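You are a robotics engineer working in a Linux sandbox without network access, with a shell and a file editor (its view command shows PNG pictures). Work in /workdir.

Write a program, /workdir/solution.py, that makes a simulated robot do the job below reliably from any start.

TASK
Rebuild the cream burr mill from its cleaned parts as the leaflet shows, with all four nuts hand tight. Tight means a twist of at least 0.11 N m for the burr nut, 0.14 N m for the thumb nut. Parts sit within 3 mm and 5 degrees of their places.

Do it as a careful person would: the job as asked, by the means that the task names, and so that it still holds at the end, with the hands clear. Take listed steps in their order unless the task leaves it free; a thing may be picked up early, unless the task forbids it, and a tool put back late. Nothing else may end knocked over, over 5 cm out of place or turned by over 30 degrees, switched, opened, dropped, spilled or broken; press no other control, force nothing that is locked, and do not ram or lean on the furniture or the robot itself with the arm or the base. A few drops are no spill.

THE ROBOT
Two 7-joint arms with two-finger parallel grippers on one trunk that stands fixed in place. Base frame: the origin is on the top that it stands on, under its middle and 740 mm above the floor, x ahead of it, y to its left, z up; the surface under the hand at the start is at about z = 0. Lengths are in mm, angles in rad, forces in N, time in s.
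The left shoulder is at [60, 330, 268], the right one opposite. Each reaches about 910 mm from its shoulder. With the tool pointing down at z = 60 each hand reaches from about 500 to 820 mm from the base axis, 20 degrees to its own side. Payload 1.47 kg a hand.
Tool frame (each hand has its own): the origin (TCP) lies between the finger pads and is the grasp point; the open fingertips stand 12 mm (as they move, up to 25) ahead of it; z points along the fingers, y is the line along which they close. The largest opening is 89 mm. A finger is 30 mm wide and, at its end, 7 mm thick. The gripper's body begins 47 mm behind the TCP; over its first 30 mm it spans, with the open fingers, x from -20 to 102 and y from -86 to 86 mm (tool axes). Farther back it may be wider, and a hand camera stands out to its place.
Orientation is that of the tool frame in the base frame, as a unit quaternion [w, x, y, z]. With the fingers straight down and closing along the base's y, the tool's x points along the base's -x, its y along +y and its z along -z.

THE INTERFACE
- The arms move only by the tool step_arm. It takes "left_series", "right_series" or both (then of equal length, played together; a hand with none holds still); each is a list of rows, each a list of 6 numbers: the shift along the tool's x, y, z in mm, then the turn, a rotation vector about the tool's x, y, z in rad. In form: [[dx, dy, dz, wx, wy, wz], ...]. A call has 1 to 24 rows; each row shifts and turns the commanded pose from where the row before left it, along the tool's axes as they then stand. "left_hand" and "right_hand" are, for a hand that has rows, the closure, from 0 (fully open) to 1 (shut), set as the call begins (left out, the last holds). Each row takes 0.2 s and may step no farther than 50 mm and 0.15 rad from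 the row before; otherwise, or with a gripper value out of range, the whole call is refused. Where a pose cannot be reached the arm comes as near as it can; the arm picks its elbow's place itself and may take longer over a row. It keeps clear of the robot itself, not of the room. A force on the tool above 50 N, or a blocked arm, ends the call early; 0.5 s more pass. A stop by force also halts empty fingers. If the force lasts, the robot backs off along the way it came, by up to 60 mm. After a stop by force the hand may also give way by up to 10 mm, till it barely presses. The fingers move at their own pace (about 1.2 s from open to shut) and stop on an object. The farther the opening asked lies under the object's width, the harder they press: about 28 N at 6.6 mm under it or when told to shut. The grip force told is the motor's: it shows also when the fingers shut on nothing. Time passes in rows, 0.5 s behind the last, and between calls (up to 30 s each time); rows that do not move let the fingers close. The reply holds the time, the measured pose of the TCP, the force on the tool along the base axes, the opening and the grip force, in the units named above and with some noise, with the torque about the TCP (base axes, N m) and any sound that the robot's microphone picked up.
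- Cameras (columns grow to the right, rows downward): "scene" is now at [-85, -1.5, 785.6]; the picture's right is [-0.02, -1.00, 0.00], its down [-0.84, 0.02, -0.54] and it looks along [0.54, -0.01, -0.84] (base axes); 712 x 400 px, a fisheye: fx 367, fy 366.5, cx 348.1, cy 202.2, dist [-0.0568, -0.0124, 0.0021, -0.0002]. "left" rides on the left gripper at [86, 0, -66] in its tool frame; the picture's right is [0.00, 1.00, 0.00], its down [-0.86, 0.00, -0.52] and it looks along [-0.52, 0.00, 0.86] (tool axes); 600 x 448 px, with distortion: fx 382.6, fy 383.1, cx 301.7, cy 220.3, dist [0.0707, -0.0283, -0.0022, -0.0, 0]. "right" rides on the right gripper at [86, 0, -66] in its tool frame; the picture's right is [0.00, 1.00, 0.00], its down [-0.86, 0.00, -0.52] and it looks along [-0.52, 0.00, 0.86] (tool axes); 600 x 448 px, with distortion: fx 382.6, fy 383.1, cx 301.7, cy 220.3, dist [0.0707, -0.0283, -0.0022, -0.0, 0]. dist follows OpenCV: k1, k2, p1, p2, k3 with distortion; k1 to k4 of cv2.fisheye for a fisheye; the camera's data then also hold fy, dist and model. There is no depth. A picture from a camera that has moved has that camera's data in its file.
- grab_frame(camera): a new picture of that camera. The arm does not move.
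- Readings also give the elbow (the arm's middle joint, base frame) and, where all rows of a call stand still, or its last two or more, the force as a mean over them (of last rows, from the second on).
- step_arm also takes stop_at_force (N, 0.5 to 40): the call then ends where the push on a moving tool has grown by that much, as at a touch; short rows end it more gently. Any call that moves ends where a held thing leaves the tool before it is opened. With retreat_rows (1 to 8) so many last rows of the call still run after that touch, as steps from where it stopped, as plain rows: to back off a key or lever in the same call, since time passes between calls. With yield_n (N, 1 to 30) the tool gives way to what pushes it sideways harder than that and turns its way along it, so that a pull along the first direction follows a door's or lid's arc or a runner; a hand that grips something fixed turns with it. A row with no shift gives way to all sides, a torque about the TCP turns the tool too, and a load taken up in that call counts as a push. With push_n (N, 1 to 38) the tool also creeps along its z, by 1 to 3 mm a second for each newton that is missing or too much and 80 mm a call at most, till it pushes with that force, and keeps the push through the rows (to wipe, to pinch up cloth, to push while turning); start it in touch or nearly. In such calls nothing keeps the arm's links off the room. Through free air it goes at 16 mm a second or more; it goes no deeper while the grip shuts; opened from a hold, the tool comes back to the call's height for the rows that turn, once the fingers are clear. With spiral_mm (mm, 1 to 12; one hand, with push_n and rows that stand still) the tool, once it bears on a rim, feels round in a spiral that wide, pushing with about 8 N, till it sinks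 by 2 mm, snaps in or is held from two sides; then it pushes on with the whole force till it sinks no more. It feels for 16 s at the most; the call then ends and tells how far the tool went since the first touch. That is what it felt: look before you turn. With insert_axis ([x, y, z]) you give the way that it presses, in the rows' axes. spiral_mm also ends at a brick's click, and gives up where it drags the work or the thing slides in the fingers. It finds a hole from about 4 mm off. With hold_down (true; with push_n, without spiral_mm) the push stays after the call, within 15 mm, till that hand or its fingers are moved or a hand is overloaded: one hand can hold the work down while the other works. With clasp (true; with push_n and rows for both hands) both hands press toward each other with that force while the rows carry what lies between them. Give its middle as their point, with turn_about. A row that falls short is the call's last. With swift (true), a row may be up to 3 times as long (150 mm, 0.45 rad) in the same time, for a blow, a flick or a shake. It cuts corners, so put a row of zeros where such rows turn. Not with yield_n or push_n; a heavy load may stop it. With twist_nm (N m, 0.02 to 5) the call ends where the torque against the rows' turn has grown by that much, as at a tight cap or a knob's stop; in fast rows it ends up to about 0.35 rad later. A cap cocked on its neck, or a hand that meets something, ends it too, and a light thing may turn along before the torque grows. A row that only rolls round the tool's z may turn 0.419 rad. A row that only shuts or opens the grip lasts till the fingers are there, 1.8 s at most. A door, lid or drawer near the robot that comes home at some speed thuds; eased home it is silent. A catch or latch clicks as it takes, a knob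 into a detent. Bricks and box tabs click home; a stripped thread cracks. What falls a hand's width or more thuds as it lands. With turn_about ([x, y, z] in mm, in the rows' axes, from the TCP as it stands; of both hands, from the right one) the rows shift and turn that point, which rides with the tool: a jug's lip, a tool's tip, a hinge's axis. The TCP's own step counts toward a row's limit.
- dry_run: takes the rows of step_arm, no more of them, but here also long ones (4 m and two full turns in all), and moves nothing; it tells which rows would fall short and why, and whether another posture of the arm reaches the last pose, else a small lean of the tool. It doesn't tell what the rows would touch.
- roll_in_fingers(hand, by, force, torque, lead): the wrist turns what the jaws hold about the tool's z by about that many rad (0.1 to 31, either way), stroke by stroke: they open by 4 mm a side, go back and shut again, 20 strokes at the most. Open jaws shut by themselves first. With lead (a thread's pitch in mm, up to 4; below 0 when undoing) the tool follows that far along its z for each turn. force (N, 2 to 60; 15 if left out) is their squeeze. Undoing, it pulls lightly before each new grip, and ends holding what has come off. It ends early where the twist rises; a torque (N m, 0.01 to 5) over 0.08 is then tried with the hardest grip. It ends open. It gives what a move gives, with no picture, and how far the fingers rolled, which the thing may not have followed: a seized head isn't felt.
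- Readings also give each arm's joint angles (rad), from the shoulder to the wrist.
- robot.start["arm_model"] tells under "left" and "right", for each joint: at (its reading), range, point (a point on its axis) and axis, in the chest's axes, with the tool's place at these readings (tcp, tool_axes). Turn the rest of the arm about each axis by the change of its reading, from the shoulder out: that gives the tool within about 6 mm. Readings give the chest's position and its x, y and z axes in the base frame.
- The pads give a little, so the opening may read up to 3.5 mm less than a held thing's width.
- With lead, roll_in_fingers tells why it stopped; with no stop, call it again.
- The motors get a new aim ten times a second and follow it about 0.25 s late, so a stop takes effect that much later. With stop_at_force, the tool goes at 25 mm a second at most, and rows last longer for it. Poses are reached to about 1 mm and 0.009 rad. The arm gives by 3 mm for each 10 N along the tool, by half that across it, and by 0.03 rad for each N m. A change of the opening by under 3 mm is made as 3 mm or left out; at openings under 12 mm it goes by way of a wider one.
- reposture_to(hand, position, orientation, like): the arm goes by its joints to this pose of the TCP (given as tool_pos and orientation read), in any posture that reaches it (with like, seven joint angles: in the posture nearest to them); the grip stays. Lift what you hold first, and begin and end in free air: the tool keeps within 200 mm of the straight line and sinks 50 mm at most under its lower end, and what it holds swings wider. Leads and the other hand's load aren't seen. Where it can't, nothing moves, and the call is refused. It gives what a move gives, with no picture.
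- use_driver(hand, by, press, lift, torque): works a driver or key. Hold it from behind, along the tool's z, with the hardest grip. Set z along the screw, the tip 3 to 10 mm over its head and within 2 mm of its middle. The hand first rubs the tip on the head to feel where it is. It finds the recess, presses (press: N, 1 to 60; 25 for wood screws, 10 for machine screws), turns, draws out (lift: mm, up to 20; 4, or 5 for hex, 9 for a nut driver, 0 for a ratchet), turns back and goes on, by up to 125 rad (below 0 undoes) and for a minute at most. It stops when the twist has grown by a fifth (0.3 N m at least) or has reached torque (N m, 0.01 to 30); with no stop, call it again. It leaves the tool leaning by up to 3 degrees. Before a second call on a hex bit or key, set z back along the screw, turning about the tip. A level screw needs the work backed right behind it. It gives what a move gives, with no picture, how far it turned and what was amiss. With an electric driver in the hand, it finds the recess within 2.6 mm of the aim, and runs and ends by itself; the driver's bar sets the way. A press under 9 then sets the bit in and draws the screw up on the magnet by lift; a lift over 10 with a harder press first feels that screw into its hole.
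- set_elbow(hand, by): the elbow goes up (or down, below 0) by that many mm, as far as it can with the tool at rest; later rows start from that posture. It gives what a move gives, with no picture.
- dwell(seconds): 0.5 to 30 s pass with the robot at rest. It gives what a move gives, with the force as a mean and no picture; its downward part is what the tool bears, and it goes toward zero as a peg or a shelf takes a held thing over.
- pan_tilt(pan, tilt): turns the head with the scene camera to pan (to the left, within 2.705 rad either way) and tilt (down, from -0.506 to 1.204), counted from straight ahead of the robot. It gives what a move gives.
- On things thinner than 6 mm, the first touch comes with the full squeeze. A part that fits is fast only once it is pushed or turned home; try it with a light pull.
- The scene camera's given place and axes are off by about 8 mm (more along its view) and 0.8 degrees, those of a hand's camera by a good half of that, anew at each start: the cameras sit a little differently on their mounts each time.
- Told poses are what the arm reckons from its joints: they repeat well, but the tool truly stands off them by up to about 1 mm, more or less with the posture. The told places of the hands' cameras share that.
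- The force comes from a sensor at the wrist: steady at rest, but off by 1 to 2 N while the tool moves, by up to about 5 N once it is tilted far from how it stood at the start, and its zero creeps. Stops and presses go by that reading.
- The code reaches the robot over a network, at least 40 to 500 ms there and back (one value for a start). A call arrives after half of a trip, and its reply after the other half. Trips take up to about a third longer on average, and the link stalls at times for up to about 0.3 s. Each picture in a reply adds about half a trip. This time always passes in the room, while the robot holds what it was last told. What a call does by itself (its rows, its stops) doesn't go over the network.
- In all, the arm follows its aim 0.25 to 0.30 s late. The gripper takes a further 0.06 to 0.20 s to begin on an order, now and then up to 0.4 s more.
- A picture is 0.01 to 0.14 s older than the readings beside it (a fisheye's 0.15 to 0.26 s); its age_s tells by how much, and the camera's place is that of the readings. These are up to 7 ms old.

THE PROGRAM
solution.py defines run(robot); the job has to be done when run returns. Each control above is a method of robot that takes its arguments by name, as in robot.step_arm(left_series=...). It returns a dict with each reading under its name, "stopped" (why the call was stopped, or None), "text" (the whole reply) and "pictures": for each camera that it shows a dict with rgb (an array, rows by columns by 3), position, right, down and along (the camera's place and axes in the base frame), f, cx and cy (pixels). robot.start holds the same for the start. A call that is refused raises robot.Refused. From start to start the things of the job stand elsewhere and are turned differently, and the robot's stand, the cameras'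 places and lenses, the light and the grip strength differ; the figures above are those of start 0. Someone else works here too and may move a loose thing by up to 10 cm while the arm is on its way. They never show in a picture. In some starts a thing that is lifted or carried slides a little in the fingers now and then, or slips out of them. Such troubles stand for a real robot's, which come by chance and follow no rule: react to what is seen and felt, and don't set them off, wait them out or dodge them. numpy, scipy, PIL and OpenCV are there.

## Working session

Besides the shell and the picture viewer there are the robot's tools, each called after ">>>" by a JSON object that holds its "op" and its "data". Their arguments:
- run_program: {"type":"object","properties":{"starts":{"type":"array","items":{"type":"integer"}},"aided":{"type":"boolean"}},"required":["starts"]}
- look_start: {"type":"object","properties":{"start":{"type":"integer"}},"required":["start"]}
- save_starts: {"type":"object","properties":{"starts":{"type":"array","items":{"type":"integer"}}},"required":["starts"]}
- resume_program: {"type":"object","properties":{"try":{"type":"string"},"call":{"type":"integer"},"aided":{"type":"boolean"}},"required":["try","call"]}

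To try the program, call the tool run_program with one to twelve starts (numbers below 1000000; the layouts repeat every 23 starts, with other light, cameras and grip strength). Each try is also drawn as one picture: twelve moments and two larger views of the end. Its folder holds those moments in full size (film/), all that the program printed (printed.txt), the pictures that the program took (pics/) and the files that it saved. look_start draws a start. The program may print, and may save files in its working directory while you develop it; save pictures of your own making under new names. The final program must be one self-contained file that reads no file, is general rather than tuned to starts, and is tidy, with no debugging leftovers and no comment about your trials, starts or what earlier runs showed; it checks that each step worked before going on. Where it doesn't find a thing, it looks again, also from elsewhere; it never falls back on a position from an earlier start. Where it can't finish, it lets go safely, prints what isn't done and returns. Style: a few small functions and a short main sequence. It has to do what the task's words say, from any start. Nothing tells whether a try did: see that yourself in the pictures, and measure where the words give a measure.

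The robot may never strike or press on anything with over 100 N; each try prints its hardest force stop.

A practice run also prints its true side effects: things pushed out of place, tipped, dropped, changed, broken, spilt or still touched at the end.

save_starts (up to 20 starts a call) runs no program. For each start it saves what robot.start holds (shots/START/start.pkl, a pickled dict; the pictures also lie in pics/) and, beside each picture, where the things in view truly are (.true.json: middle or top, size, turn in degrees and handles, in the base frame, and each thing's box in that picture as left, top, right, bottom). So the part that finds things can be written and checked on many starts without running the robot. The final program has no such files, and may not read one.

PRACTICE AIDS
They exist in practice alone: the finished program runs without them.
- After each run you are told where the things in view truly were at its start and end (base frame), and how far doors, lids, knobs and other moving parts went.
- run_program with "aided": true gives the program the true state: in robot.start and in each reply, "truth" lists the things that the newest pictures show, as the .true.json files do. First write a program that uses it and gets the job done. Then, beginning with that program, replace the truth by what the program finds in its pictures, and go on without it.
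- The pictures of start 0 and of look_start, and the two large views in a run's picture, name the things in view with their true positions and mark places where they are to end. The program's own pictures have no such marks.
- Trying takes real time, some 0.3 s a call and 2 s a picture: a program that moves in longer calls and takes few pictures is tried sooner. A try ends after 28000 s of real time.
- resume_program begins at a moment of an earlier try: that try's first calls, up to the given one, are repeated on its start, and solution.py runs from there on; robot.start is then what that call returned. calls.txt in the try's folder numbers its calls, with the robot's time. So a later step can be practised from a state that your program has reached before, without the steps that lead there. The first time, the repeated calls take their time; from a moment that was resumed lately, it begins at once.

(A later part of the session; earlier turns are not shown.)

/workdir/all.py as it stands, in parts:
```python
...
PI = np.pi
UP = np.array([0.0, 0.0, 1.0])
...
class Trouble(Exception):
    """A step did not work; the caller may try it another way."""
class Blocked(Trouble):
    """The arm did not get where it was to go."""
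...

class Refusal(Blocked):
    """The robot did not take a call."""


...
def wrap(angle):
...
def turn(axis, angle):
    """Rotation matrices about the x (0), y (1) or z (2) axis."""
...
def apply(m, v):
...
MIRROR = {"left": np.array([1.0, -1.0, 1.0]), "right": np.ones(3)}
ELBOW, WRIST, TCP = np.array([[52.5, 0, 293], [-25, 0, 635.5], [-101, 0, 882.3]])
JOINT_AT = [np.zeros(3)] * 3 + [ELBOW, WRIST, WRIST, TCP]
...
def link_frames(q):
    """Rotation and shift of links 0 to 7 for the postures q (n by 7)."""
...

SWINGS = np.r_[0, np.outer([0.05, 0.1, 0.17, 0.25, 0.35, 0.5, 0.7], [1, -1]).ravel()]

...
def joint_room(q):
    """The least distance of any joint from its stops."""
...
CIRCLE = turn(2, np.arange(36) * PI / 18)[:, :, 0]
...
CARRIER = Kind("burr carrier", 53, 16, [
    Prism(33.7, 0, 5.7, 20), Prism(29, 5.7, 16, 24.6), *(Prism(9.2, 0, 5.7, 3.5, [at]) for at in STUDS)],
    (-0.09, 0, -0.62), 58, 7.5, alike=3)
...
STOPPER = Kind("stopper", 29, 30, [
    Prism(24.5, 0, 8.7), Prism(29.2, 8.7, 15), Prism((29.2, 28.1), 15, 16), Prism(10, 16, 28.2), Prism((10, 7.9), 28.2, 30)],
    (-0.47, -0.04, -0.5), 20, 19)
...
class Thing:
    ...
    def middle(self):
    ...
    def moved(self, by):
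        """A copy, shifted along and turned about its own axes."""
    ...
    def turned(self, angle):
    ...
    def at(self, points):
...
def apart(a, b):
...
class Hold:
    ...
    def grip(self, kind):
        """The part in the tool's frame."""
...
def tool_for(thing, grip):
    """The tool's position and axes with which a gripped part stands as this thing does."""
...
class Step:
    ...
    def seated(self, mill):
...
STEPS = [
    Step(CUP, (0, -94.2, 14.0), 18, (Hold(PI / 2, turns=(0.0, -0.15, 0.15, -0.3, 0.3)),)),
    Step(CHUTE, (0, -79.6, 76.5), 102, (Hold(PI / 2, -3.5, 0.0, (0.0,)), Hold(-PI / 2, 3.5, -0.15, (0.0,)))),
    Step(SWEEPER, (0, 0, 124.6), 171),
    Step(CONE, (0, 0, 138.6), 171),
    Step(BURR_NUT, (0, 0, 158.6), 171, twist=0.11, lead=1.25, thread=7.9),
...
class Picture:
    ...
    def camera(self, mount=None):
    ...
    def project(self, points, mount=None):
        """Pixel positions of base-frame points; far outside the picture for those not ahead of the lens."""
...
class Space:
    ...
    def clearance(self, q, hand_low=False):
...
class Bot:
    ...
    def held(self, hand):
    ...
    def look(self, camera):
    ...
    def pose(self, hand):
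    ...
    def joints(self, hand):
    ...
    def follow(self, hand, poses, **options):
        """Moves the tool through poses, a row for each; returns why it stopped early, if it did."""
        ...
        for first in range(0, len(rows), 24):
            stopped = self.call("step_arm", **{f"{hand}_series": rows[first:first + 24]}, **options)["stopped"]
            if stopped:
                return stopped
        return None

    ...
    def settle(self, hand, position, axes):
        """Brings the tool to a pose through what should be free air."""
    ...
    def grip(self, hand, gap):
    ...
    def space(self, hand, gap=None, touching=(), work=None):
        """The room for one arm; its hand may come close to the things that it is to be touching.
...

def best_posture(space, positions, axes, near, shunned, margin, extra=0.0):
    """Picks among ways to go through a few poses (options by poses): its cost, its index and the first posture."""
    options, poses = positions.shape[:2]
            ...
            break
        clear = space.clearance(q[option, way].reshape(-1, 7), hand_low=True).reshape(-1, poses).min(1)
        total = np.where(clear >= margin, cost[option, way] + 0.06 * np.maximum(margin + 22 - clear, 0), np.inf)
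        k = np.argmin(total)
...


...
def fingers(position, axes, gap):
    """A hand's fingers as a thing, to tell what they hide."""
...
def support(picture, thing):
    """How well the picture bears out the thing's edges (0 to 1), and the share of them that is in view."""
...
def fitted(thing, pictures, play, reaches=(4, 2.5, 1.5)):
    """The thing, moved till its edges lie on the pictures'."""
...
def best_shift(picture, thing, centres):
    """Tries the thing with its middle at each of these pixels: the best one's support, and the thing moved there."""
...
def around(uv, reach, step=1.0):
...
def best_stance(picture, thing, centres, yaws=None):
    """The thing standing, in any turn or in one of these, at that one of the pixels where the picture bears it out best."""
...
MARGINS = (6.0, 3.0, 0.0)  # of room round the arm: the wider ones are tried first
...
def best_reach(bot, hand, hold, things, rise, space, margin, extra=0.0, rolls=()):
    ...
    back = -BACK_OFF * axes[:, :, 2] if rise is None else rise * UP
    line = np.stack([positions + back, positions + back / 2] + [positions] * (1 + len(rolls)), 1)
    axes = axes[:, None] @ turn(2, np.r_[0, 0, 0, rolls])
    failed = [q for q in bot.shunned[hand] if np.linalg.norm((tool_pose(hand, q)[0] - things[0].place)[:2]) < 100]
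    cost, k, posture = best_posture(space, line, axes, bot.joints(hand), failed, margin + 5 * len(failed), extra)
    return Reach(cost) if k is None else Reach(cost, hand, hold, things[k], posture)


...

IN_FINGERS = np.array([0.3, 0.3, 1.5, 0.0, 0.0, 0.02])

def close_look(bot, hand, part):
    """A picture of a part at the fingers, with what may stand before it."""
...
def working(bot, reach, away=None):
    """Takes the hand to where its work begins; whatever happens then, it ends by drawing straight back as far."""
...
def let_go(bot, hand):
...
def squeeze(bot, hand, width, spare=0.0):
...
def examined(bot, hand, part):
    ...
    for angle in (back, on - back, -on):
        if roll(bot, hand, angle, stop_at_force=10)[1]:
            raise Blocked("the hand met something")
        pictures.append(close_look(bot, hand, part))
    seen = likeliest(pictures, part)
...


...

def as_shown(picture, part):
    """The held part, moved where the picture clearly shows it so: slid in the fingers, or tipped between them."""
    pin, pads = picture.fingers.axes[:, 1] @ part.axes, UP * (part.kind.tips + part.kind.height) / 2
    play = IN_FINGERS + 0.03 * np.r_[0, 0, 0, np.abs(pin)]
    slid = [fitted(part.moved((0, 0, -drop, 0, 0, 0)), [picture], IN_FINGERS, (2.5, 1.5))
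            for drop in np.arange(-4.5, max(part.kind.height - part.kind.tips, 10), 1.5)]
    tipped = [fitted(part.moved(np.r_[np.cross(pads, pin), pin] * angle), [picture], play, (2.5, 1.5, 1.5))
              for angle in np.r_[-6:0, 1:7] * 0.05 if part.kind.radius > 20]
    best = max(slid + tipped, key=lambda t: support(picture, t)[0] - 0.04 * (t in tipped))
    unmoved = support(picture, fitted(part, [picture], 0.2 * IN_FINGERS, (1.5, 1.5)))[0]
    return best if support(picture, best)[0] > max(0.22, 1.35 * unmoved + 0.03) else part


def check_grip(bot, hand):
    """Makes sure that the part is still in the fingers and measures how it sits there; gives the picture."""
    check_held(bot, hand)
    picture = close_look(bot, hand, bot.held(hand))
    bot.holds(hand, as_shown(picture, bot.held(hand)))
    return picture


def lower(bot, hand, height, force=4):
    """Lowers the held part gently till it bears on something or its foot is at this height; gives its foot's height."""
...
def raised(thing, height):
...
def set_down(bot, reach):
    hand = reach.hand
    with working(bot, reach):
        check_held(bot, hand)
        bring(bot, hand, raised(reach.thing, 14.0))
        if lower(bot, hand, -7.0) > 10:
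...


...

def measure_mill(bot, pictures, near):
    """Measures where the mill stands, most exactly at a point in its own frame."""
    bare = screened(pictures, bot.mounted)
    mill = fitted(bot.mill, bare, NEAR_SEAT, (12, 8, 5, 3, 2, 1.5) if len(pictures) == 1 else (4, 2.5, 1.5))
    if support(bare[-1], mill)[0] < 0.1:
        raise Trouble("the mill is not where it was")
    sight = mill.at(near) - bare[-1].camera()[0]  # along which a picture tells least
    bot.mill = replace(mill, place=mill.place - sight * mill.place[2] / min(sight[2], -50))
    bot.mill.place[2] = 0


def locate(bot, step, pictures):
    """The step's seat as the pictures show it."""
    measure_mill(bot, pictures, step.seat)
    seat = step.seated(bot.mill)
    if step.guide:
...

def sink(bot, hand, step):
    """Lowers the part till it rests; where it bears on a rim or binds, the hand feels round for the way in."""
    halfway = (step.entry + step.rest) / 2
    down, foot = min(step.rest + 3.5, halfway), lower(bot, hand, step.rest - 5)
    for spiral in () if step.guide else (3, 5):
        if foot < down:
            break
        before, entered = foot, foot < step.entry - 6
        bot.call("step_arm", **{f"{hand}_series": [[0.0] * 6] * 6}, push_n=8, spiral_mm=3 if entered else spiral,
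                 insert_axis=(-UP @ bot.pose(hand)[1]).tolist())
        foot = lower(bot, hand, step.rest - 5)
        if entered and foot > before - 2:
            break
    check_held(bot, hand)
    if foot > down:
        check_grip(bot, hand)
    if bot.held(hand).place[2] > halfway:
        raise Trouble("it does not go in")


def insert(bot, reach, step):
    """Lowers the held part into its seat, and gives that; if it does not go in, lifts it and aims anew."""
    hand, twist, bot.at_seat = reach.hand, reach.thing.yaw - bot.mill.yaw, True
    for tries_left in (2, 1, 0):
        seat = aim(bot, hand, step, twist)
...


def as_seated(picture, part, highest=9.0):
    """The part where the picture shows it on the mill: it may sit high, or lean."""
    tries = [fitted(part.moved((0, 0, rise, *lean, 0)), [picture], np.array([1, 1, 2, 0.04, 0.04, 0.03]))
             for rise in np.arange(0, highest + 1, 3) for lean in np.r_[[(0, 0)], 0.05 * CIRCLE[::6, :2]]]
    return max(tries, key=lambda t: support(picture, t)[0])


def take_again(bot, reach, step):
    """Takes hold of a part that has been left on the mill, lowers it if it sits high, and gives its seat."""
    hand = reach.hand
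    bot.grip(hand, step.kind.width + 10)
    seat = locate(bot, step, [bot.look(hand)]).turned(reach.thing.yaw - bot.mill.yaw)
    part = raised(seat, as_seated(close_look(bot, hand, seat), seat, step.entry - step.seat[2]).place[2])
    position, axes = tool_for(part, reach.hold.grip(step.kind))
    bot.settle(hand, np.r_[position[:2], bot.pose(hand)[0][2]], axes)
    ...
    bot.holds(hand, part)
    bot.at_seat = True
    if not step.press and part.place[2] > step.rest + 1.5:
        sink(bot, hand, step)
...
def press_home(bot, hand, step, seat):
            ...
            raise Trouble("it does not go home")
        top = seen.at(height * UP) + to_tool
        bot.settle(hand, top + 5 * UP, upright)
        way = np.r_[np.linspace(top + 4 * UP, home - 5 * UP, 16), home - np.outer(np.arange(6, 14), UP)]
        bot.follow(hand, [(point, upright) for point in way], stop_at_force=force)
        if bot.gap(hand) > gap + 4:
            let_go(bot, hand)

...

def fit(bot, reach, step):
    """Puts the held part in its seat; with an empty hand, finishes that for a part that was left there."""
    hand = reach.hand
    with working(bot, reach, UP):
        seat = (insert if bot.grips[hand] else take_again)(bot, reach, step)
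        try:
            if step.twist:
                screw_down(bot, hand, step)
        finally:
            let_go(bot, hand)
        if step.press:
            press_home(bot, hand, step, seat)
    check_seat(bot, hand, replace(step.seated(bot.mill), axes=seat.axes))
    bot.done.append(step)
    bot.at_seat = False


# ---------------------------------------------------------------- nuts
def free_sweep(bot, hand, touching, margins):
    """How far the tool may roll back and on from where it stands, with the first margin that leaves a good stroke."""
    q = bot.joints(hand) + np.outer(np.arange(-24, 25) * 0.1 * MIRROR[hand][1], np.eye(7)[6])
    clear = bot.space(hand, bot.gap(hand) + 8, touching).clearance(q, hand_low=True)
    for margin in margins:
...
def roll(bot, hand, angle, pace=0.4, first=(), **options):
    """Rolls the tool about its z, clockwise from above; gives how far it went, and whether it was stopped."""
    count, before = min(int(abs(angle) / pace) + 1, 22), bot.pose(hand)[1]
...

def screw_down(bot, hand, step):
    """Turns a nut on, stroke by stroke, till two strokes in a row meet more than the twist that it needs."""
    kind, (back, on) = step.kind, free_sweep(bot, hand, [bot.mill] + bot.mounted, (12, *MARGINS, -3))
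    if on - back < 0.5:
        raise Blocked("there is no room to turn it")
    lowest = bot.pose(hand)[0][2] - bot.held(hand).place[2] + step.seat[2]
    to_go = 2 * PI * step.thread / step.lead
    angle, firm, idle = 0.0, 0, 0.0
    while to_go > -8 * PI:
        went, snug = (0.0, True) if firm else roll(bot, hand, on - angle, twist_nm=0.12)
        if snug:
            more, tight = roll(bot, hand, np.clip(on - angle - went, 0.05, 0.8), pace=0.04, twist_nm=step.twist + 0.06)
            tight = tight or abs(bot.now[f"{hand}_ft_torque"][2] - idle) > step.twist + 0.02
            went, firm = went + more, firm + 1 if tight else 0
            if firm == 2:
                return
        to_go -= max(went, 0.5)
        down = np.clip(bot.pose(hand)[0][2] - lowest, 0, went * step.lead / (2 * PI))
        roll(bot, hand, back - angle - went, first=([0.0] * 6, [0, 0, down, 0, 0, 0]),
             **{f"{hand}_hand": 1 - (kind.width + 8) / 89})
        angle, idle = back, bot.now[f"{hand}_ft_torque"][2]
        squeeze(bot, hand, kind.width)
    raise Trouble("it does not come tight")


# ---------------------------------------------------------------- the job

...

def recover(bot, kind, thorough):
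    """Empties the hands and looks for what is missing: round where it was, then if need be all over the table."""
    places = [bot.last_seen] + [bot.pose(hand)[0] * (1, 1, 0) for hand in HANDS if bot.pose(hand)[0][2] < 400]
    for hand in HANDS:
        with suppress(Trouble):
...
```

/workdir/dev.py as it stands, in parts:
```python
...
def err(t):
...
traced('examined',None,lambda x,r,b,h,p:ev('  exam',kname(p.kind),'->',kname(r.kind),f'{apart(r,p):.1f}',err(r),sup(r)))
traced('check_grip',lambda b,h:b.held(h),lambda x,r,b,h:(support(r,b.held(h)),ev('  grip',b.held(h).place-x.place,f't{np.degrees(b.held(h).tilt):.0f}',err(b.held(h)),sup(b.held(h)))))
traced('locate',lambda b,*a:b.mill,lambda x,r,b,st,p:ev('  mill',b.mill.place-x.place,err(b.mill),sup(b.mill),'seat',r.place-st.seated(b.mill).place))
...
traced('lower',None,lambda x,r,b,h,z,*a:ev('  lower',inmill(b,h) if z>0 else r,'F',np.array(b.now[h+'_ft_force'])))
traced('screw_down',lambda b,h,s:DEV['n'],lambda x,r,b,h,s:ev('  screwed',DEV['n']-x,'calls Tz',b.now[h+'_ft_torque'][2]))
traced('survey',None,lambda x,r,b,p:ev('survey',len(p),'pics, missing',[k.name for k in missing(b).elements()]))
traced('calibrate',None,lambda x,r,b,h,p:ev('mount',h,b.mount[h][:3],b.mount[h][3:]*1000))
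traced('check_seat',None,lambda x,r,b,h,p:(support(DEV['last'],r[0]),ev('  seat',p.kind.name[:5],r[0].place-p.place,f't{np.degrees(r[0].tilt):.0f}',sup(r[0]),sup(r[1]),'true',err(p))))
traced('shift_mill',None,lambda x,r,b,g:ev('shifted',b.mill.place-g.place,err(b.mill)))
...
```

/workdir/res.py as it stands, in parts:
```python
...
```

```bash
cd /workdir && cat > q56.py <<'E'
from vw import *
import glob,os
out=[]
for run in sorted(os.path.basename(x) for x in glob.glob('runs/04[0123]_*')):
    try: P=LD(run)
    except Exception: continue
    for r in P:
        if r['tag']=='check_seat':
            out.append((run,r))
pickle.dump(out,open('/tmp/seats.pkl','wb'));print(len(out))
E
python q56.py; cat > q57.py <<'E'
from vw import *
import multiprocessing as mp
G=pickle.load(open('/tmp/seats.pkl','rb'))
def one(i):
    run,r=G[i];b,_=botat(r);h=r['cam'];step=STEPS[len(b.done)]
    m0=b.mill;p0=b.look(h);part=step.seated(b.mill)
    try: measure_mill(b,screened([p0],[part]),step.seat);ms=support(screened(screened([p0],[part]),b.mounted)[0],b.mill)[0]
    except Trouble: ms=0
    part=step.seated(b.mill);p=close_look(b,h,part)
    right=fitted(part,[p],np.array([1,1,.5,.01,.01,.02]))
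    seen=as_seated(p,part)
    yaws=np.arange(-4,5)*0.07 if part.kind is CARRIER else (0,)
    off=[max((best_shift(p,part.moved((0,0,z,0,0,a)),around(p.project(part.middle),25)) for a in yaws),key=lambda t:t[0])[1] for z in (0,4,8)]
    off=max((fitted(t.moved((0,0,0,*lean,0)),[p],np.array([1,1,2,.04,.04,.03])) for t in off for lean in np.r_[[(0,0)],0.05*CIRCLE[::6,:2]]),key=lambda t:support(p,t)[0])
    d=lambda t:(round(float(support(p,t)[0]),2),(t.middle-part.middle).round(1).tolist(),round(np.degrees(t.tilt)),round(np.degrees(wrap(t.yaw-part.yaw))))
    return run,r['n'],part.kind.name,round(float(ms),2),round(float(apart(m0,b.mill)),1),d(right),d(seen),d(off)
if __name__=='__main__':
    with mp.Pool(2) as P: R=P.map(one,range(len(G)),8)
    pickle.dump(R,open('/tmp/seatc.pkl','wb'))
    print('mill support',np.percentile([r[3] for r in R],[0,1,2,5,50]),'shift',np.percentile([r[4] for r in R],[50,90,99,100]))
    for r in R:
        if r[3]<.3 or r[4]>2.5 or r[5][0]<0.15 or r[7][0]>1.3*r[5][0]+0.03 and np.abs(r[7][1]).max()>3: print(*r)
E
time OMP_NUM_THREADS=1 python q57.py
```

```text
452
mill support [0.3 0.4 0.4 0.5 0.6] shift [0.4 1.1 2.6 4.7]
040_start17 479 thumb nut 0.63 2.7 (0.59, [1.4, -1.2, -0.4], 0, 0) (0.65, [0.8, -0.5, -1.5], 2, 0) (0.63, [1.5, -1.1, -0.3], 1, 0)
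040_start19 617 thumb nut 0.53 2.8 (0.59, [0.7, 1.3, -0.1], 0, 0) (0.63, [0.9, 1.8, 1.1], 3, 0) (0.65, [0.9, 1.9, 1.0], 2, 0)
042_start15 234 cone burr 0.48 0.3 (0.13, [0.7, 0.6, 0.1], 0, 0) (0.21, [0.2, -0.1, 2.6], 2, 0) (0.2, [-0.2, -0.9, 3.9], 2, 0)
042_start15 527 thumb nut 0.57 3.2 (0.64, [1.3, -0.2, -0.2], 0, 0) (0.65, [1.6, -0.2, 0.5], 2, 0) (0.67, [1.7, -0.2, 0.5], 2, 0)
042_start7 682 ring burr 0.54 0.2 (0.21, [1.1, 0.1, -0.2], 0, 0) (0.35, [-0.4, -0.6, 2.5], 5, 0) (0.36, [0.7, -0.1, 3.7], 4, 0)
043_start22 487 burr carrier 0.61 0.2 (0.16, [0.8, 0.5, 0.1], 0, 0) (0.18, [-0.4, -0.6, 7.0], 4, -1) (0.28, [-3.2, 4.4, 1.3], 3, -8)
043_start23 595 thumb nut 0.55 2.6 (0.65, [0.6, 0.9, -0.2], 0, 0) (0.7, [0.3, 0.6, -1.0], 1, 0) (0.66, [0.6, 0.9, -0.2], 0, 0)
043_start23 738 thumb nut 0.68 2.6 (0.49, [-0.3, 1.1, -0.1], 0, 0) (0.52, [-0.1, 0.9, -0.4], 2, 0) (0.52, [-0.2, 1.3, 0.2], 2, 0)
043_start7 500 thumb nut 0.31 4.6 (0.62, [2.0, -0.4, -0.1], 0, 0) (0.65, [1.3, -0.4, -0.9], 2, 0) (0.68, [3.9, -1.7, 3.1], 1, 0)
043_start9 929 thumb nut 0.51 4.7 (0.57, [0.5, 2.0, -0.2], 0, 0) (0.61, [0.2, 1.8, -0.6], 2, 0) (0.63, [0.9, 2.5, 0.9], 2, 0)
real	2m42.689s
user	5m13.600s
sys	0m4.325s
```

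```bash
cd /workdir && cat > ed17.py <<'E'
from ed import *
sub('b','''SWINGS = np.r_''','''def rolled(hand, q, angle):
    """Postures (n by 7) after the tool has rolled about its z: the robot shares that among its joints, to move least."""
    count = int(abs(angle) / 0.21) + 1
    for _ in range(count):
        rot, shift = link_frames(q)
        pins = np.stack([rot[:, i, :, 2 - i % 2] for i in range(7)], 1)
        levers = (rot[:, 7] @ TCP + shift[:, 7])[:, None] - apply(rot[:, :7], JOINT_AT) - shift[:, :7]
        rates = np.concatenate([np.cross(pins, levers), pins], -1).swapaxes(1, 2)
        q = q + apply(np.linalg.pinv(rates), rates[..., 6]) * MIRROR[hand][1] * angle / count
    return q


SWINGS = np.r_''')
sub('f','''shunned, margin, extra=0.0):
    """Picks among ways to go through a few poses (options by poses): its cost, its index and the first posture."""''',
'''shunned, margin, extra, rolls):
    """Picks among ways through a few poses (options by poses), with these rolls at the last: cost, index, first posture."""''')
sub('f','''        clear = space.clearance(q[option, way].reshape(-1, 7), hand_low=True).reshape(-1, poses).min(1)
''','''        passed = np.vstack([*q[option, way].swapaxes(0, 1), *(rolled(space.hand, q[option, way, -1], a) for a in rolls)])
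        clear = np.where(joint_room(passed) > 0.05, space.clearance(passed, hand_low=True), -1).reshape(-1, len(batch)).min(0)
''')
sub('j','''    line = np.stack([positions + back, positions + back / 2] + [positions] * (1 + len(rolls)), 1)
    axes = axes[:, None] @ turn(2, np.r_[0, 0, 0, rolls])
''','''    line, axes = np.stack([positions + back, positions + back / 2, positions], 1), np.stack([axes] * 3, 1)
''')
sub('j','margin + 5 * len(failed), extra)','margin + 5 * len(failed), extra, rolls)')
sub('a','''class Refusal(''','''class Lost(Trouble):
    """The mill is not where it was."""


class Refusal(''')
sub('l','recover(bot, kind, thorough)\n\n\ndef carry','recover(bot, kind, thorough or isinstance(trouble, Lost))\n\n\ndef carry')
sub('k','IN_FINGERS = np.array([0.3, 0.3, 1.5, 0.0, 0.0, 0.02])','IN_FINGERS = np.array([0.7, 0.7, 1.0, 0.02, 0.02, 0.03])')
sub('k','''        if roll(bot, hand, angle, stop_at_force=10)[1]:
            raise Blocked("the hand met something")
''','''        roll(bot, hand, angle, stop_at_force=10)
''')
redef('k','as_shown','''
def as_shown(picture, part):
    """The held part, moved where the picture clearly shows it so: slid in the fingers, tipped between them or spun."""
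    across, pin, _ = picture.fingers.axes.T @ part.axes
    pads, drops = UP * (part.kind.tips + part.kind.height) / 2, np.arange(-6, max(part.kind.height - part.kind.tips, 10), 1.5)
    slid = [fitted(part.moved(np.r_[x * across - drop * UP, 0, 0, 0]), [picture], IN_FINGERS) for drop in drops for x in (-3, 0, 3)]
    tipped = [fitted(part.moved(np.r_[np.cross(pads, pin), pin] * angle), [picture], IN_FINGERS, (2.5, 1.5, 1.5))
              for angle in np.r_[-6:0, 1:7] * 0.05 if part.kind.radius > 20]

    def likelihood(thing):
        shift = thing.middle - part.middle
        return support(picture, thing)[0] - 0.015 * min(np.linalg.norm(shift), 4) - 0.04 * (np.clip(shift[2], 0, 3) + (thing in tipped))

    best, unmoved = max(slid + tipped, key=likelihood), fitted(part, [picture], 0.15 * IN_FINGERS, (1.5, 1.5))
    if support(picture, best)[0] > max(0.22, 1.35 * support(picture, unmoved)[0] + 0.03):
        part = best
    spun = [fitted(part.turned(angle), [picture], IN_FINGERS) for angle in np.arange(-6, 7) * 0.05 if part.kind is CARRIER]
    best = max(spun, key=lambda thing: support(picture, thing)[0], default=part)
    return best if abs(wrap(best.yaw - part.yaw)) > 0.06 else part
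''')
redef('k','measure_mill','''
def measure_mill(bot, pictures, near):
    """Measures where the mill stands, most exactly at a point in its own frame; it may have been pushed a little."""
    bare = screened(pictures, bot.mounted)
    mill = fitted(bot.mill, bare, NEAR_SEAT, (12, 8, 5, 3, 2, 1.5) if len(pictures) == 1 else (4, 2.5, 1.5))
    if support(bare[0], mill)[0] < 0.35:
        pushed = [fitted(bot.mill.moved(np.r_[shift, 0, 0, angle]), bare[:1], 2 * NEAR_SEAT, (12, 8, 5, 3, 2, 1.5))
                  for shift in np.r_[[(0, 0, 0)], 10 * CIRCLE[::6], 20 * CIRCLE[3::6]] for angle in np.arange(-2, 3) * 0.12]
        mill = max([mill] + pushed, key=lambda thing: support(bare[0], thing)[0] + 0.08 * (thing is mill))
    if support(bare[0], mill)[0] < 0.17:
        raise Lost("the mill is not where it was")
    sight = mill.at(near) - bare[-1].camera()[0]  # along which a picture tells least
    bot.mill = replace(mill, place=mill.place - sight * mill.place[2] / min(sight[2], -50))
    bot.mill.place[2] = 0
''')
redef('k','sink','''
def sink(bot, hand, step):
    """Lowers the part till it rests; where it binds the hand pushes, and on a rim it feels round for the way in."""
    aimed, halfway = bot.held(hand), (step.entry + step.rest) / 2
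    down, foot = min(step.rest + 3.5, halfway), lower(bot, hand, step.rest - 5)
    stuck = foot > down
    for spiral in () if step.guide else (0, 3, 5):
        if foot < down or apart(bot.held(hand), aimed) > 5:
            break
        before, entered = foot, foot < step.entry - 6
        bot.call("step_arm", **{f"{hand}_series": [[0.0] * 6] * (6 if spiral else 3)}, push_n=8,
                 insert_axis=(-UP @ bot.pose(hand)[1]).tolist(), **{"spiral_mm": 3 if entered else spiral} if spiral else {})
        foot = lower(bot, hand, step.rest - 5)
        if spiral and entered and foot > before - 2:
            break
    strayed = apart(bot.held(hand), aimed) > 5
    (check_grip if stuck else check_held)(bot, hand)
    if strayed or bot.held(hand).place[2] > halfway:
        raise Trouble("it does not go in")
''')
redef('k','as_seated','''
def as_seated(picture, part, highest=9.0):
    """The part where the picture shows it on the mill: it may sit high or lean, and the carrier may have missed a stud."""
    starts = [raised(part, part.place[2] + rise) for rise in np.arange(0, highest + 1, 3)]
    if part.kind is CARRIER:
        starts += [best_stance(picture, thing, around(picture.project(thing.middle), 25), (-0.2, 0.0, 0.2)) for thing in starts]
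    tries = [fitted(thing.moved((0, 0, 0, *lean, 0)), [picture], np.array([1, 1, 2, 0.04, 0.04, 0.03]))
             for thing in starts for lean in np.r_[[(0, 0)], 0.05 * CIRCLE[::6, :2]]]
    return max(tries, key=lambda t: support(picture, t)[0])
''')
sub('k','''        top = seen.at(height * UP) + to_tool
        bot.settle(hand, top + 5 * UP, upright)
        way = np.r_[np.linspace(top + 4 * UP, home - 5 * UP, 16), home - np.outer(np.arange(6, 14), UP)]
        bot.follow(hand, [(point, upright) for point in way], stop_at_force=force)
''','''        top = seen.at(height * UP) + to_tool
        high_side = upright[:, 0] * np.clip(-150 * seen.axes[:, 2] @ upright[:, 0], -12, 12) * (step.kind is STOPPER and tried > 0)
        bot.settle(hand, top + high_side + 5 * UP, upright)
        way = np.r_[np.linspace(top + 4 * UP, home - 5 * UP, 16), home - np.outer(np.arange(6, 14), UP)]
        bot.follow(hand, [(point + high_side, upright) for point in way], stop_at_force=force)
''')
redef('k','check_seat','''
def check_seat(bot, hand, step, twist):
    """Makes sure that the camera does not clearly show the part too high, askew or beside its seat."""
    picture = close_look(bot, hand, step.seated(bot.mill))
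    measure_mill(bot, screened([picture], [step.seated(bot.mill)]), step.seat)
    part = step.seated(bot.mill).turned(twist)
    seen, right = as_seated(picture, part), fitted(part, [picture], np.array([1, 1, 0.5, 0.01, 0.01, 0.02]))
    if ((seen.middle[2] > part.middle[2] + 3 or seen.tilt > 0.1 or apart(seen, part) > 4)
            and support(picture, seen)[0] > max(0.25, 1.4 * support(picture, right)[0] + 0.05)):
        raise Trouble("it does not sit right")
    return seen, right
''')
redef('k','fit','''
def fit(bot, reach, step):
    """Puts the held part in its seat; with an empty hand, finishes that for a part that was left there."""
    hand, twist, fresh = reach.hand, reach.thing.yaw - bot.mill.yaw, bot.grips[reach.hand] is not None
    with working(bot, reach, UP):
        seat = insert(bot, hand, step, twist) if fresh else take_again(bot, hand, step, twist, reach.hold)
        try:
            if step.twist and screw_down(bot, hand, step) < 0.75 * step.thread and fresh:
                raise Trouble("it has come tight too soon")
        finally:
            let_go(bot, hand)
        if step.press:
            press_home(bot, hand, step, seat)
    check_seat(bot, hand, step, twist)
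    bot.done.append(step)
    bot.at_seat = False
''')
sub('k','''def insert(bot, reach, step):''','''def insert(bot, hand, step, twist):''')
sub('k','''    hand, twist, bot.at_seat = reach.hand, reach.thing.yaw - bot.mill.yaw, True
''','''    bot.at_seat = True
''')
sub('k','def take_again(bot, reach, step):','def take_again(bot, hand, step, twist, hold):')
sub('k','''    hand = reach.hand
    bot.grip(hand, step.kind.width + 10)
    seat = locate(bot, step, [bot.look(hand)]).turned(reach.thing.yaw - bot.mill.yaw)
''','''    bot.grip(hand, step.kind.width + 10)
    seat = locate(bot, step, [bot.look(hand)]).turned(twist)
''')
sub('k','tool_for(part, reach.hold.grip(step.kind))','tool_for(part, hold.grip(step.kind))')
sub('k','''    q = bot.joints(hand) + np.outer(np.arange(-24, 25) * 0.1 * MIRROR[hand][1], np.eye(7)[6])
''','''    q = bot.joints(hand)[None]
    for _ in range(24):
        q = np.vstack([rolled(hand, q[:1], -0.1), q, rolled(hand, q[-1:], 0.1)])
''')
sub('k','''gives how far it went, and whether it was stopped."""''','''gives how far it went, and whether the twist stopped it."""''')
sub('k','''**options)["stopped"]
    return wrap(''','''**options)["stopped"]
    if stopped and "torque" not in stopped:
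        raise Blocked("the arm met something as the hand turned")
    return wrap(''')
redef('k','screw_down','''
def screw_down(bot, hand, step):
    """Turns a nut on till two strokes in a row meet more than the twist that it needs; gives how far down that took it."""
    kind, (back, on) = step.kind, free_sweep(bot, hand, [bot.mill] + bot.mounted, (12, *MARGINS, -3))
    if on - back < 0.5:
        raise Blocked("there is no room to turn it")
    end = bot.pose(hand)[0] + (step.seat[2] - bot.held(hand).place[2]) * UP
    angle, firm, idle, screwed = 0.0, 0, 0.0, 0.0
    while screwed < step.thread + 4 * step.lead:
        went, snug = (0.0, True) if firm else roll(bot, hand, on - angle, twist_nm=0.12)
        if snug:
            more, tight = roll(bot, hand, np.clip(on - angle - went, 0.05, 0.8), pace=0.04, twist_nm=step.twist + 0.06)
            tight = tight or abs(bot.now[f"{hand}_ft_torque"][2] - idle) > step.twist + 0.02
            went, firm = went + more, firm + 1 if tight else 0
        to_end, sunk = end - bot.pose(hand)[0], max(went, 0.5) * step.lead / (2 * PI)
        if np.hypot(*to_end[:2]) > 4.5:
            raise Trouble("the hand has strayed from it")
        if firm == 2:
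            return screwed
        screwed += sunk
        roll(bot, hand, back - angle - went, first=([0.0] * 6, [0, 0, np.clip(-to_end[2], 0, sunk), 0, 0, 0]),
             **{f"{hand}_hand": 1 - (kind.width + 8) / 89})
        angle, idle = back, bot.now[f"{hand}_ft_torque"][2]
        squeeze(bot, hand, kind.width)
    raise Trouble("it does not come tight")
''')
sub('dev.py',"""lambda x,r,b,h,p:(support(DEV['last'],r[0]),ev('  seat',p.kind.name[:5],r[0].place-p.place,f't{np.degrees(r[0].tilt):.0f}',sup(r[0]),sup(r[1]),'true',err(p))))""",
"""lambda x,r,b,h,s,tw:(p:=s.seated(b.mill).turned(tw),support(DEV['last'],r[0]),ev('  seat',p.kind.name[:5],r[0].place-p.place,f't{np.degrees(r[0].tilt):.0f}',sup(r[0]),sup(r[1]),'true',err(p),'mill',err(b.mill))))""")
sub('dev.py',"ev('  screwed',DEV['n']-x,'calls Tz',","ev('  screwed',DEV['n']-x,'calls',round(r,1),'Tz',")
sub('dev.py',"ev('  grip',b.held(h).place-x.place,f't{np.degrees(b.held(h).tilt):.0f}',","ev('  grip',b.held(h).place-x.place,f't{np.degrees(b.held(h).tilt):.0f} s{np.degrees(wrap(b.held(h).yaw-x.yaw)):.0f}',")
E
python ed17.py && ./build.sh dev.py && cat build.sh && head -5 pv.py && cat > q58.py <<'E'
from vw import *
import time
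def e(b,r):
    t=[x for x in r['now']['truth'] if x['name']=='burr mill'][0]
    return (b.mill.at((0,-33.3,0))-t['centre'])[:2].round(1),round(np.degrees(wrap(b.mill.yaw-np.radians(t['yaw']))),1)
for run,ns in (('043_start9',[974]),('043_start9',[1046]),('043_start9',[929]),('043_start7',[500]),('043_start7',[626]),('043_start25',[120,123]),('043_start25',[93]),('042_start3',[96]),('040_start13',[82])):
    P=LD(run);pics=[]
    for n in ns:
        r=min(P,key=lambda r:abs(r['n']-n));b,_=botat(r);h=r['cam'];step=STEPS[len(b.done)];t=b.held(h) if b.grips[h] else step.seated(b.mill)
        pics+=screened([close_look(b,h,t)],[t])
    x=e(b,r);t0=time.time()
    try: measure_mill(b,pics,step.seat)
    except Trouble as E: print('  ',E)
    print(run,ns,r['tag'],x,'->',e(b,r),[round(float(support(p,b.mill)[0]),2) for p in screened(pics,b.mounted)],round(time.time()-t0,1))
E
python q58.py
```

```text
#!/bin/bash
cat src/[a-z]_*.py $@ > solution.py
python3 -m py_compile solution.py
from sim import *
def crop(pic,things,size=260,gamma=.6,pad=1.35,dots=True,centre=None,rad=None):
    t=things[0];eye=pic.camera()[0];c=t.at((0,0,t.kind.height/2)) if centre is None else centre
    uv=pic.project(c);r=(rad or np.hypot(t.kind.radius,t.kind.height/2)*pad)*pic.data['f']/((c-eye)@pic.camera()[1][:,2]);k=size/2/r
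    M=np.array([[k,0,size/2-k*uv[0]],[0,k,size/2-k*uv[1]]])
043_start9 [974] check_grip (array([-7.3, -7.7]), np.float64(-5.7)) -> (array([-0.2, -1.1]), np.float64(0.5)) [0.64] 2.6
043_start9 [1046] check_grip (array([-7. , -5.2]), np.float64(-6.3)) -> (array([-0.2, -1. ]), np.float64(0.5)) [0.7] 2.8
043_start9 [929] check_seat (array([-7.3, -7.7]), np.float64(-5.7)) -> (array([-2. , -3.1]), np.float64(-1.0)) [0.49] 0.2
043_start7 [500] check_seat (array([-3.8, -8.9]), np.float64(7.0)) -> (array([0.3, 3.2]), np.float64(0.5)) [0.27] 3.8
043_start7 [626] check_grip (array([-3.8, -8.9]), np.float64(7.0)) -> (array([-0.9,  0.5]), np.float64(0.1)) [0.67] 2.7
043_start25 [120, 123] check_grip (array([-2.6,  0. ]), np.float64(0.3)) -> (array([-2.9,  0.1]), np.float64(0.3)) [0.48, 0.39] 0.2
043_start25 [93] check_grip (array([-2.1, -0.1]), np.float64(0.3)) -> (array([-1.2, -0.3]), np.float64(0.4)) [0.53] 0.1
042_start3 [96] check_grip (array([-2.1,  1.1]), np.float64(-0.4)) -> (array([-0.5,  0.3]), np.float64(-0.1)) [0.64] 0.1
040_start13 [82] check_grip (array([-0.5,  0.7]), np.float64(-0.1)) -> (array([-0.1,  0.5]), np.float64(-0.0)) [0.34] 3.5
```

```bash
cd /workdir && (timeout 900 python f2.py > /tmp/f2.out 2>&1 &) ; python res.py runs/043_start35 790 && grep -n "^790\|^789" runs/043_start35/calls.txt | cut -c1-150
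```

```text
789:789 1524.9 s grab_frame
790:790 1527.7 s step_arm
```

>>> {"op": "resume_program", "data": {"try": "043_start35", "call": 790, "aided": true}}

```text
start 35: the program ran to its end; ended at 1582 s after 29 calls; force stops 0; side effects: none; picture: runs/044_start35/film.png
truly, at the start (base frame, mm): burr mill middle [433.0, 129.0, 86.0], turned -94.0 degrees; dosing cup middle [539.0, 389.0, 26.0], turned -16.0 degrees; chute middle [329.0, 595.0, 17.0], turned -122.0 degrees; sweeper wheel middle [302.0, 269.0, 7.0], turned -46.0 degrees; cone burr middle [483.0, 502.0, 10.0], turned 18.0 degrees; burr carrier middle [329.0, -52.0, 8.0], turned -129.0 degrees; ring burr middle [184.0, -88.0, 11.0], turned -159.0 degrees; spacer middle [425.0, -128.0, 8.0], turned -69.0 degrees; spacer middle [132.0, -210.0, 8.0], turned 7.0 degrees; bean tube middle [396.0, 425.0, 35.0], turned -28.0 degrees; bean tube stopper middle [149.0, 255.0, 15.0], turned 21.0 degrees; thumb nut middle [280.0, -208.0, 13.0], turned -57.0 degrees; thumb nut middle [279.0, -259.0, 13.0], turned -140.0 degrees; thumb nut middle [143.0, 31.0, 13.0], turned 3.0 degrees; leaflet middle [570.0, -253.0, 133.0], turned -89.0 degrees
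truly, at the end (base frame, mm): burr mill middle [433.0, 129.0, 86.0], turned -94.0 degrees; dosing cup middle [371.0, 134.0, 40.0], turned 161.0 degrees; chute middle [386.0, 133.0, 92.0], turned -94.0 degrees; sweeper wheel middle [466.0, 127.0, 132.0], turned -80.0 degrees; cone burr middle [466.0, 127.0, 149.0], turned -31.0 degrees; burr carrier middle [475.0, 126.0, 149.0], turned -94.0 degrees; spacer middle [510.0, 124.0, 133.0], turned 119.0 degrees; spacer middle [447.0, 166.0, 133.0], turned 137.0 degrees; bean tube middle [465.0, 127.0, 192.0], turned -78.0 degrees; bean tube stopper middle [465.0, 127.0, 234.0], turned 26.0 degrees; thumb nut middle [447.0, 166.0, 158.0], turned -16.0 degrees; thumb nut middle [441.0, 90.0, 158.0], turned -117.0 degrees; thumb nut middle [510.0, 124.0, 158.0], turned -94.0 degrees
```

```bash
cd /workdir; cut -c1-150 runs/044_start35/ev.txt; cat /tmp/f2.out | tail -30
```

```text
790 STEP 14 stopper t=1528 real=2032
792   mill [-0.1  0.   0. ] e(-0.8,-0.7,0.0) y0.1 0.70/0.42 seat [-0.7  0.5  0.1]
802    seen [ 0.5 -0.1  2.9] t6 e(0.3,-0.5,2.6) TILT6 0.60/0.78
806 ! step_arm stopped in row 3 (right hand): the held thing left the tool
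807    seen [0.8 0.2 3.2] t6 e(0.5,-0.2,3.0) TILT7 0.58/0.73
812    seen [-0.3 -0.2  2.9] t5 e(-0.6,-0.6,2.6) TILT6 0.53/0.55
817    seen [-0.2 -0.3 -1. ] t0 e(-0.5,-0.7,-1.3) 0.57/0.67
817   pressed 17.2 F [-0.1  0.3 -0.4]
819   seat stopp [-1.5 -0.  -0.9] t0 0.58/0.84 0.56/0.85 true e(0.8,-0.9,-0.4) mill e(-0.5,-0.6,0.0) y0.1
819 TRUTH [('burr mill', [0.0, 171.0], 0), ('dosing cup', [14.0, 66.0], 0), ('chute', [74.0, 110.0], 2), ('sweeper wheel', [125.0, 139.0], 0), ('cone 
819 END real=2189 cpu=4 rss=199
0 rrllllrrrllrrrl <sweep pick clear 5 berth 5> sweep:l p0.3 c2.0 cone :l p-0.3 c0.9 stopp:r p0.55 c1.0 11s
1 llllllllrrlrrlr <chute pick clear 2 berth 2> chute:r p0.55X c2.7 sweep:r p0.55 c1.5 space:r p0.3 c0.7 space:r p0.55 c0.7 12s
2 lllllrlrrrrrlrr space:r p0.55 c1.6 ring :l p-0.3 c0.5 6s
3 rrlllrrrrrrrrll space:r p0.3 c1.3 7s
4 lllllllrlrrrrlr sweep:l p0.3 c1.7 6s
6 rlllrllrrrrlrlr dosin:l p0.55 c0.6 [chute 2.4+0.9] burr :l p0.3 c0.4 7s
5 rrrrlllrlllrlrl aside sweeper wheel 0.7 0.0 aside thumb nut 0.5 0.3 SHIFT 52->14 [37.2 -7.9  0. ] [('r', np.float64(0.2)), ('r', np.float64(0.2))] cone :r p0.55 c1.6 [burr  2.0+1.4] space:l p0.0 c0.3 sweep1.4 thumb:l p0.0 c0.3 12s
7 lrlllrrrrlllrll thumb:l p0.3 c0.8 7s
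8 lrrrrrrllrlllrl SHIFT -3->-36 [ 27.3 -26.4   0. ] [('r', np.float64(0.2)), ('r', np.float64(0.2))] cone :r p-0.3 c0.8 neighbour thumb nut 2.1 0.55 space:l p-1.0 c2.9 thumb:l p0.0 c0.3 sweep2.2 sweep1.9 14s
9 rrrrrrrlrrrllrr aside cone burr 0.5 0.0 SHIFT 38->-0 [37.9 -2.7  0. ] [('r', np.float64(0.8)), ('r', np.float64(1.4))] sweep:l p0.3 c0.9 space:l p0.0 c0.3 space:l p0.0 c0.3 burr :l p0.0 c0.4 thumb:l p0.0 c0.2 sweep1.8 12s
10 rrlllrrrrrrrlll  6s
12 llrlrrllrlllllr stopp:l p0.55 c0.7 7s
11 lllllllrllrrrrr chute:l p0.0 c1.1 cone :r p0.55 c1.9 burr :r p-0.55 c2.0 burr :r p0.3 c0.9 9s
14 lllllrlrlrrrllr chute:r p0.3X c1.6 ring :r p0.55 c0.4 6s
13 lllrlrrrrrrrlrr space:l p0.3 c1.3 ring :r p0.3 c0.6 8s
15 lllllrrrllrrlrl chute:l p0.3 c0.9 burr :l p0.55 c1.2 7s
16 rlrrlrrrrrllrrl sweep:l p0.55 c0.7 space:l p0.55 c0.8 bean :l p0.3 c0.8 8s
17 lrllrllllllllll  6s
18 lllllllrllrrrlr cone :l p0.55 c2.0 space:r p0.55 c0.9 8s
19 rllllllllllrlll stopp:l p0.55 c0.8 6s
21 lllrlllrlllllll  4s
20 rrrllrrrrllrrrr thumb:r p0.55 c1.3 bean :l p0.55 c1.3 stopp:l p0.3 c0.9 9s
22 lllllllllllllll space:r p0.0 c0.3 thumb:l p-0.3 c0.6 sweep1.3 thumb:r p0.0 c0.4 sweep2.1 7s
```

```bash
cd /workdir && cat build.sh && ./build.sh dev.py && wc -l solution.py src/* && python3 -c "import ast;ast.parse(open('solution.py').read())" && ls runs | tail -5
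```

```text
#!/bin/bash
cat src/[a-z]_*.py $@ > solution.py
python3 -m py_compile solution.py
  2243 solution.py
    75 src/a_head.py
   149 src/b_arm.py
   268 src/c_parts.py
   183 src/d_pic.py
   140 src/e_room.py
   206 src/f_bot.py
   124 src/g_match.py
    79 src/h_survey.py
   150 src/i_find.py
   164 src/j_plan.py
   476 src/k_hand.py
   139 src/l_main.py
  4396 total
043_start39
043_start7
043_start8
043_start9
044_start35
```

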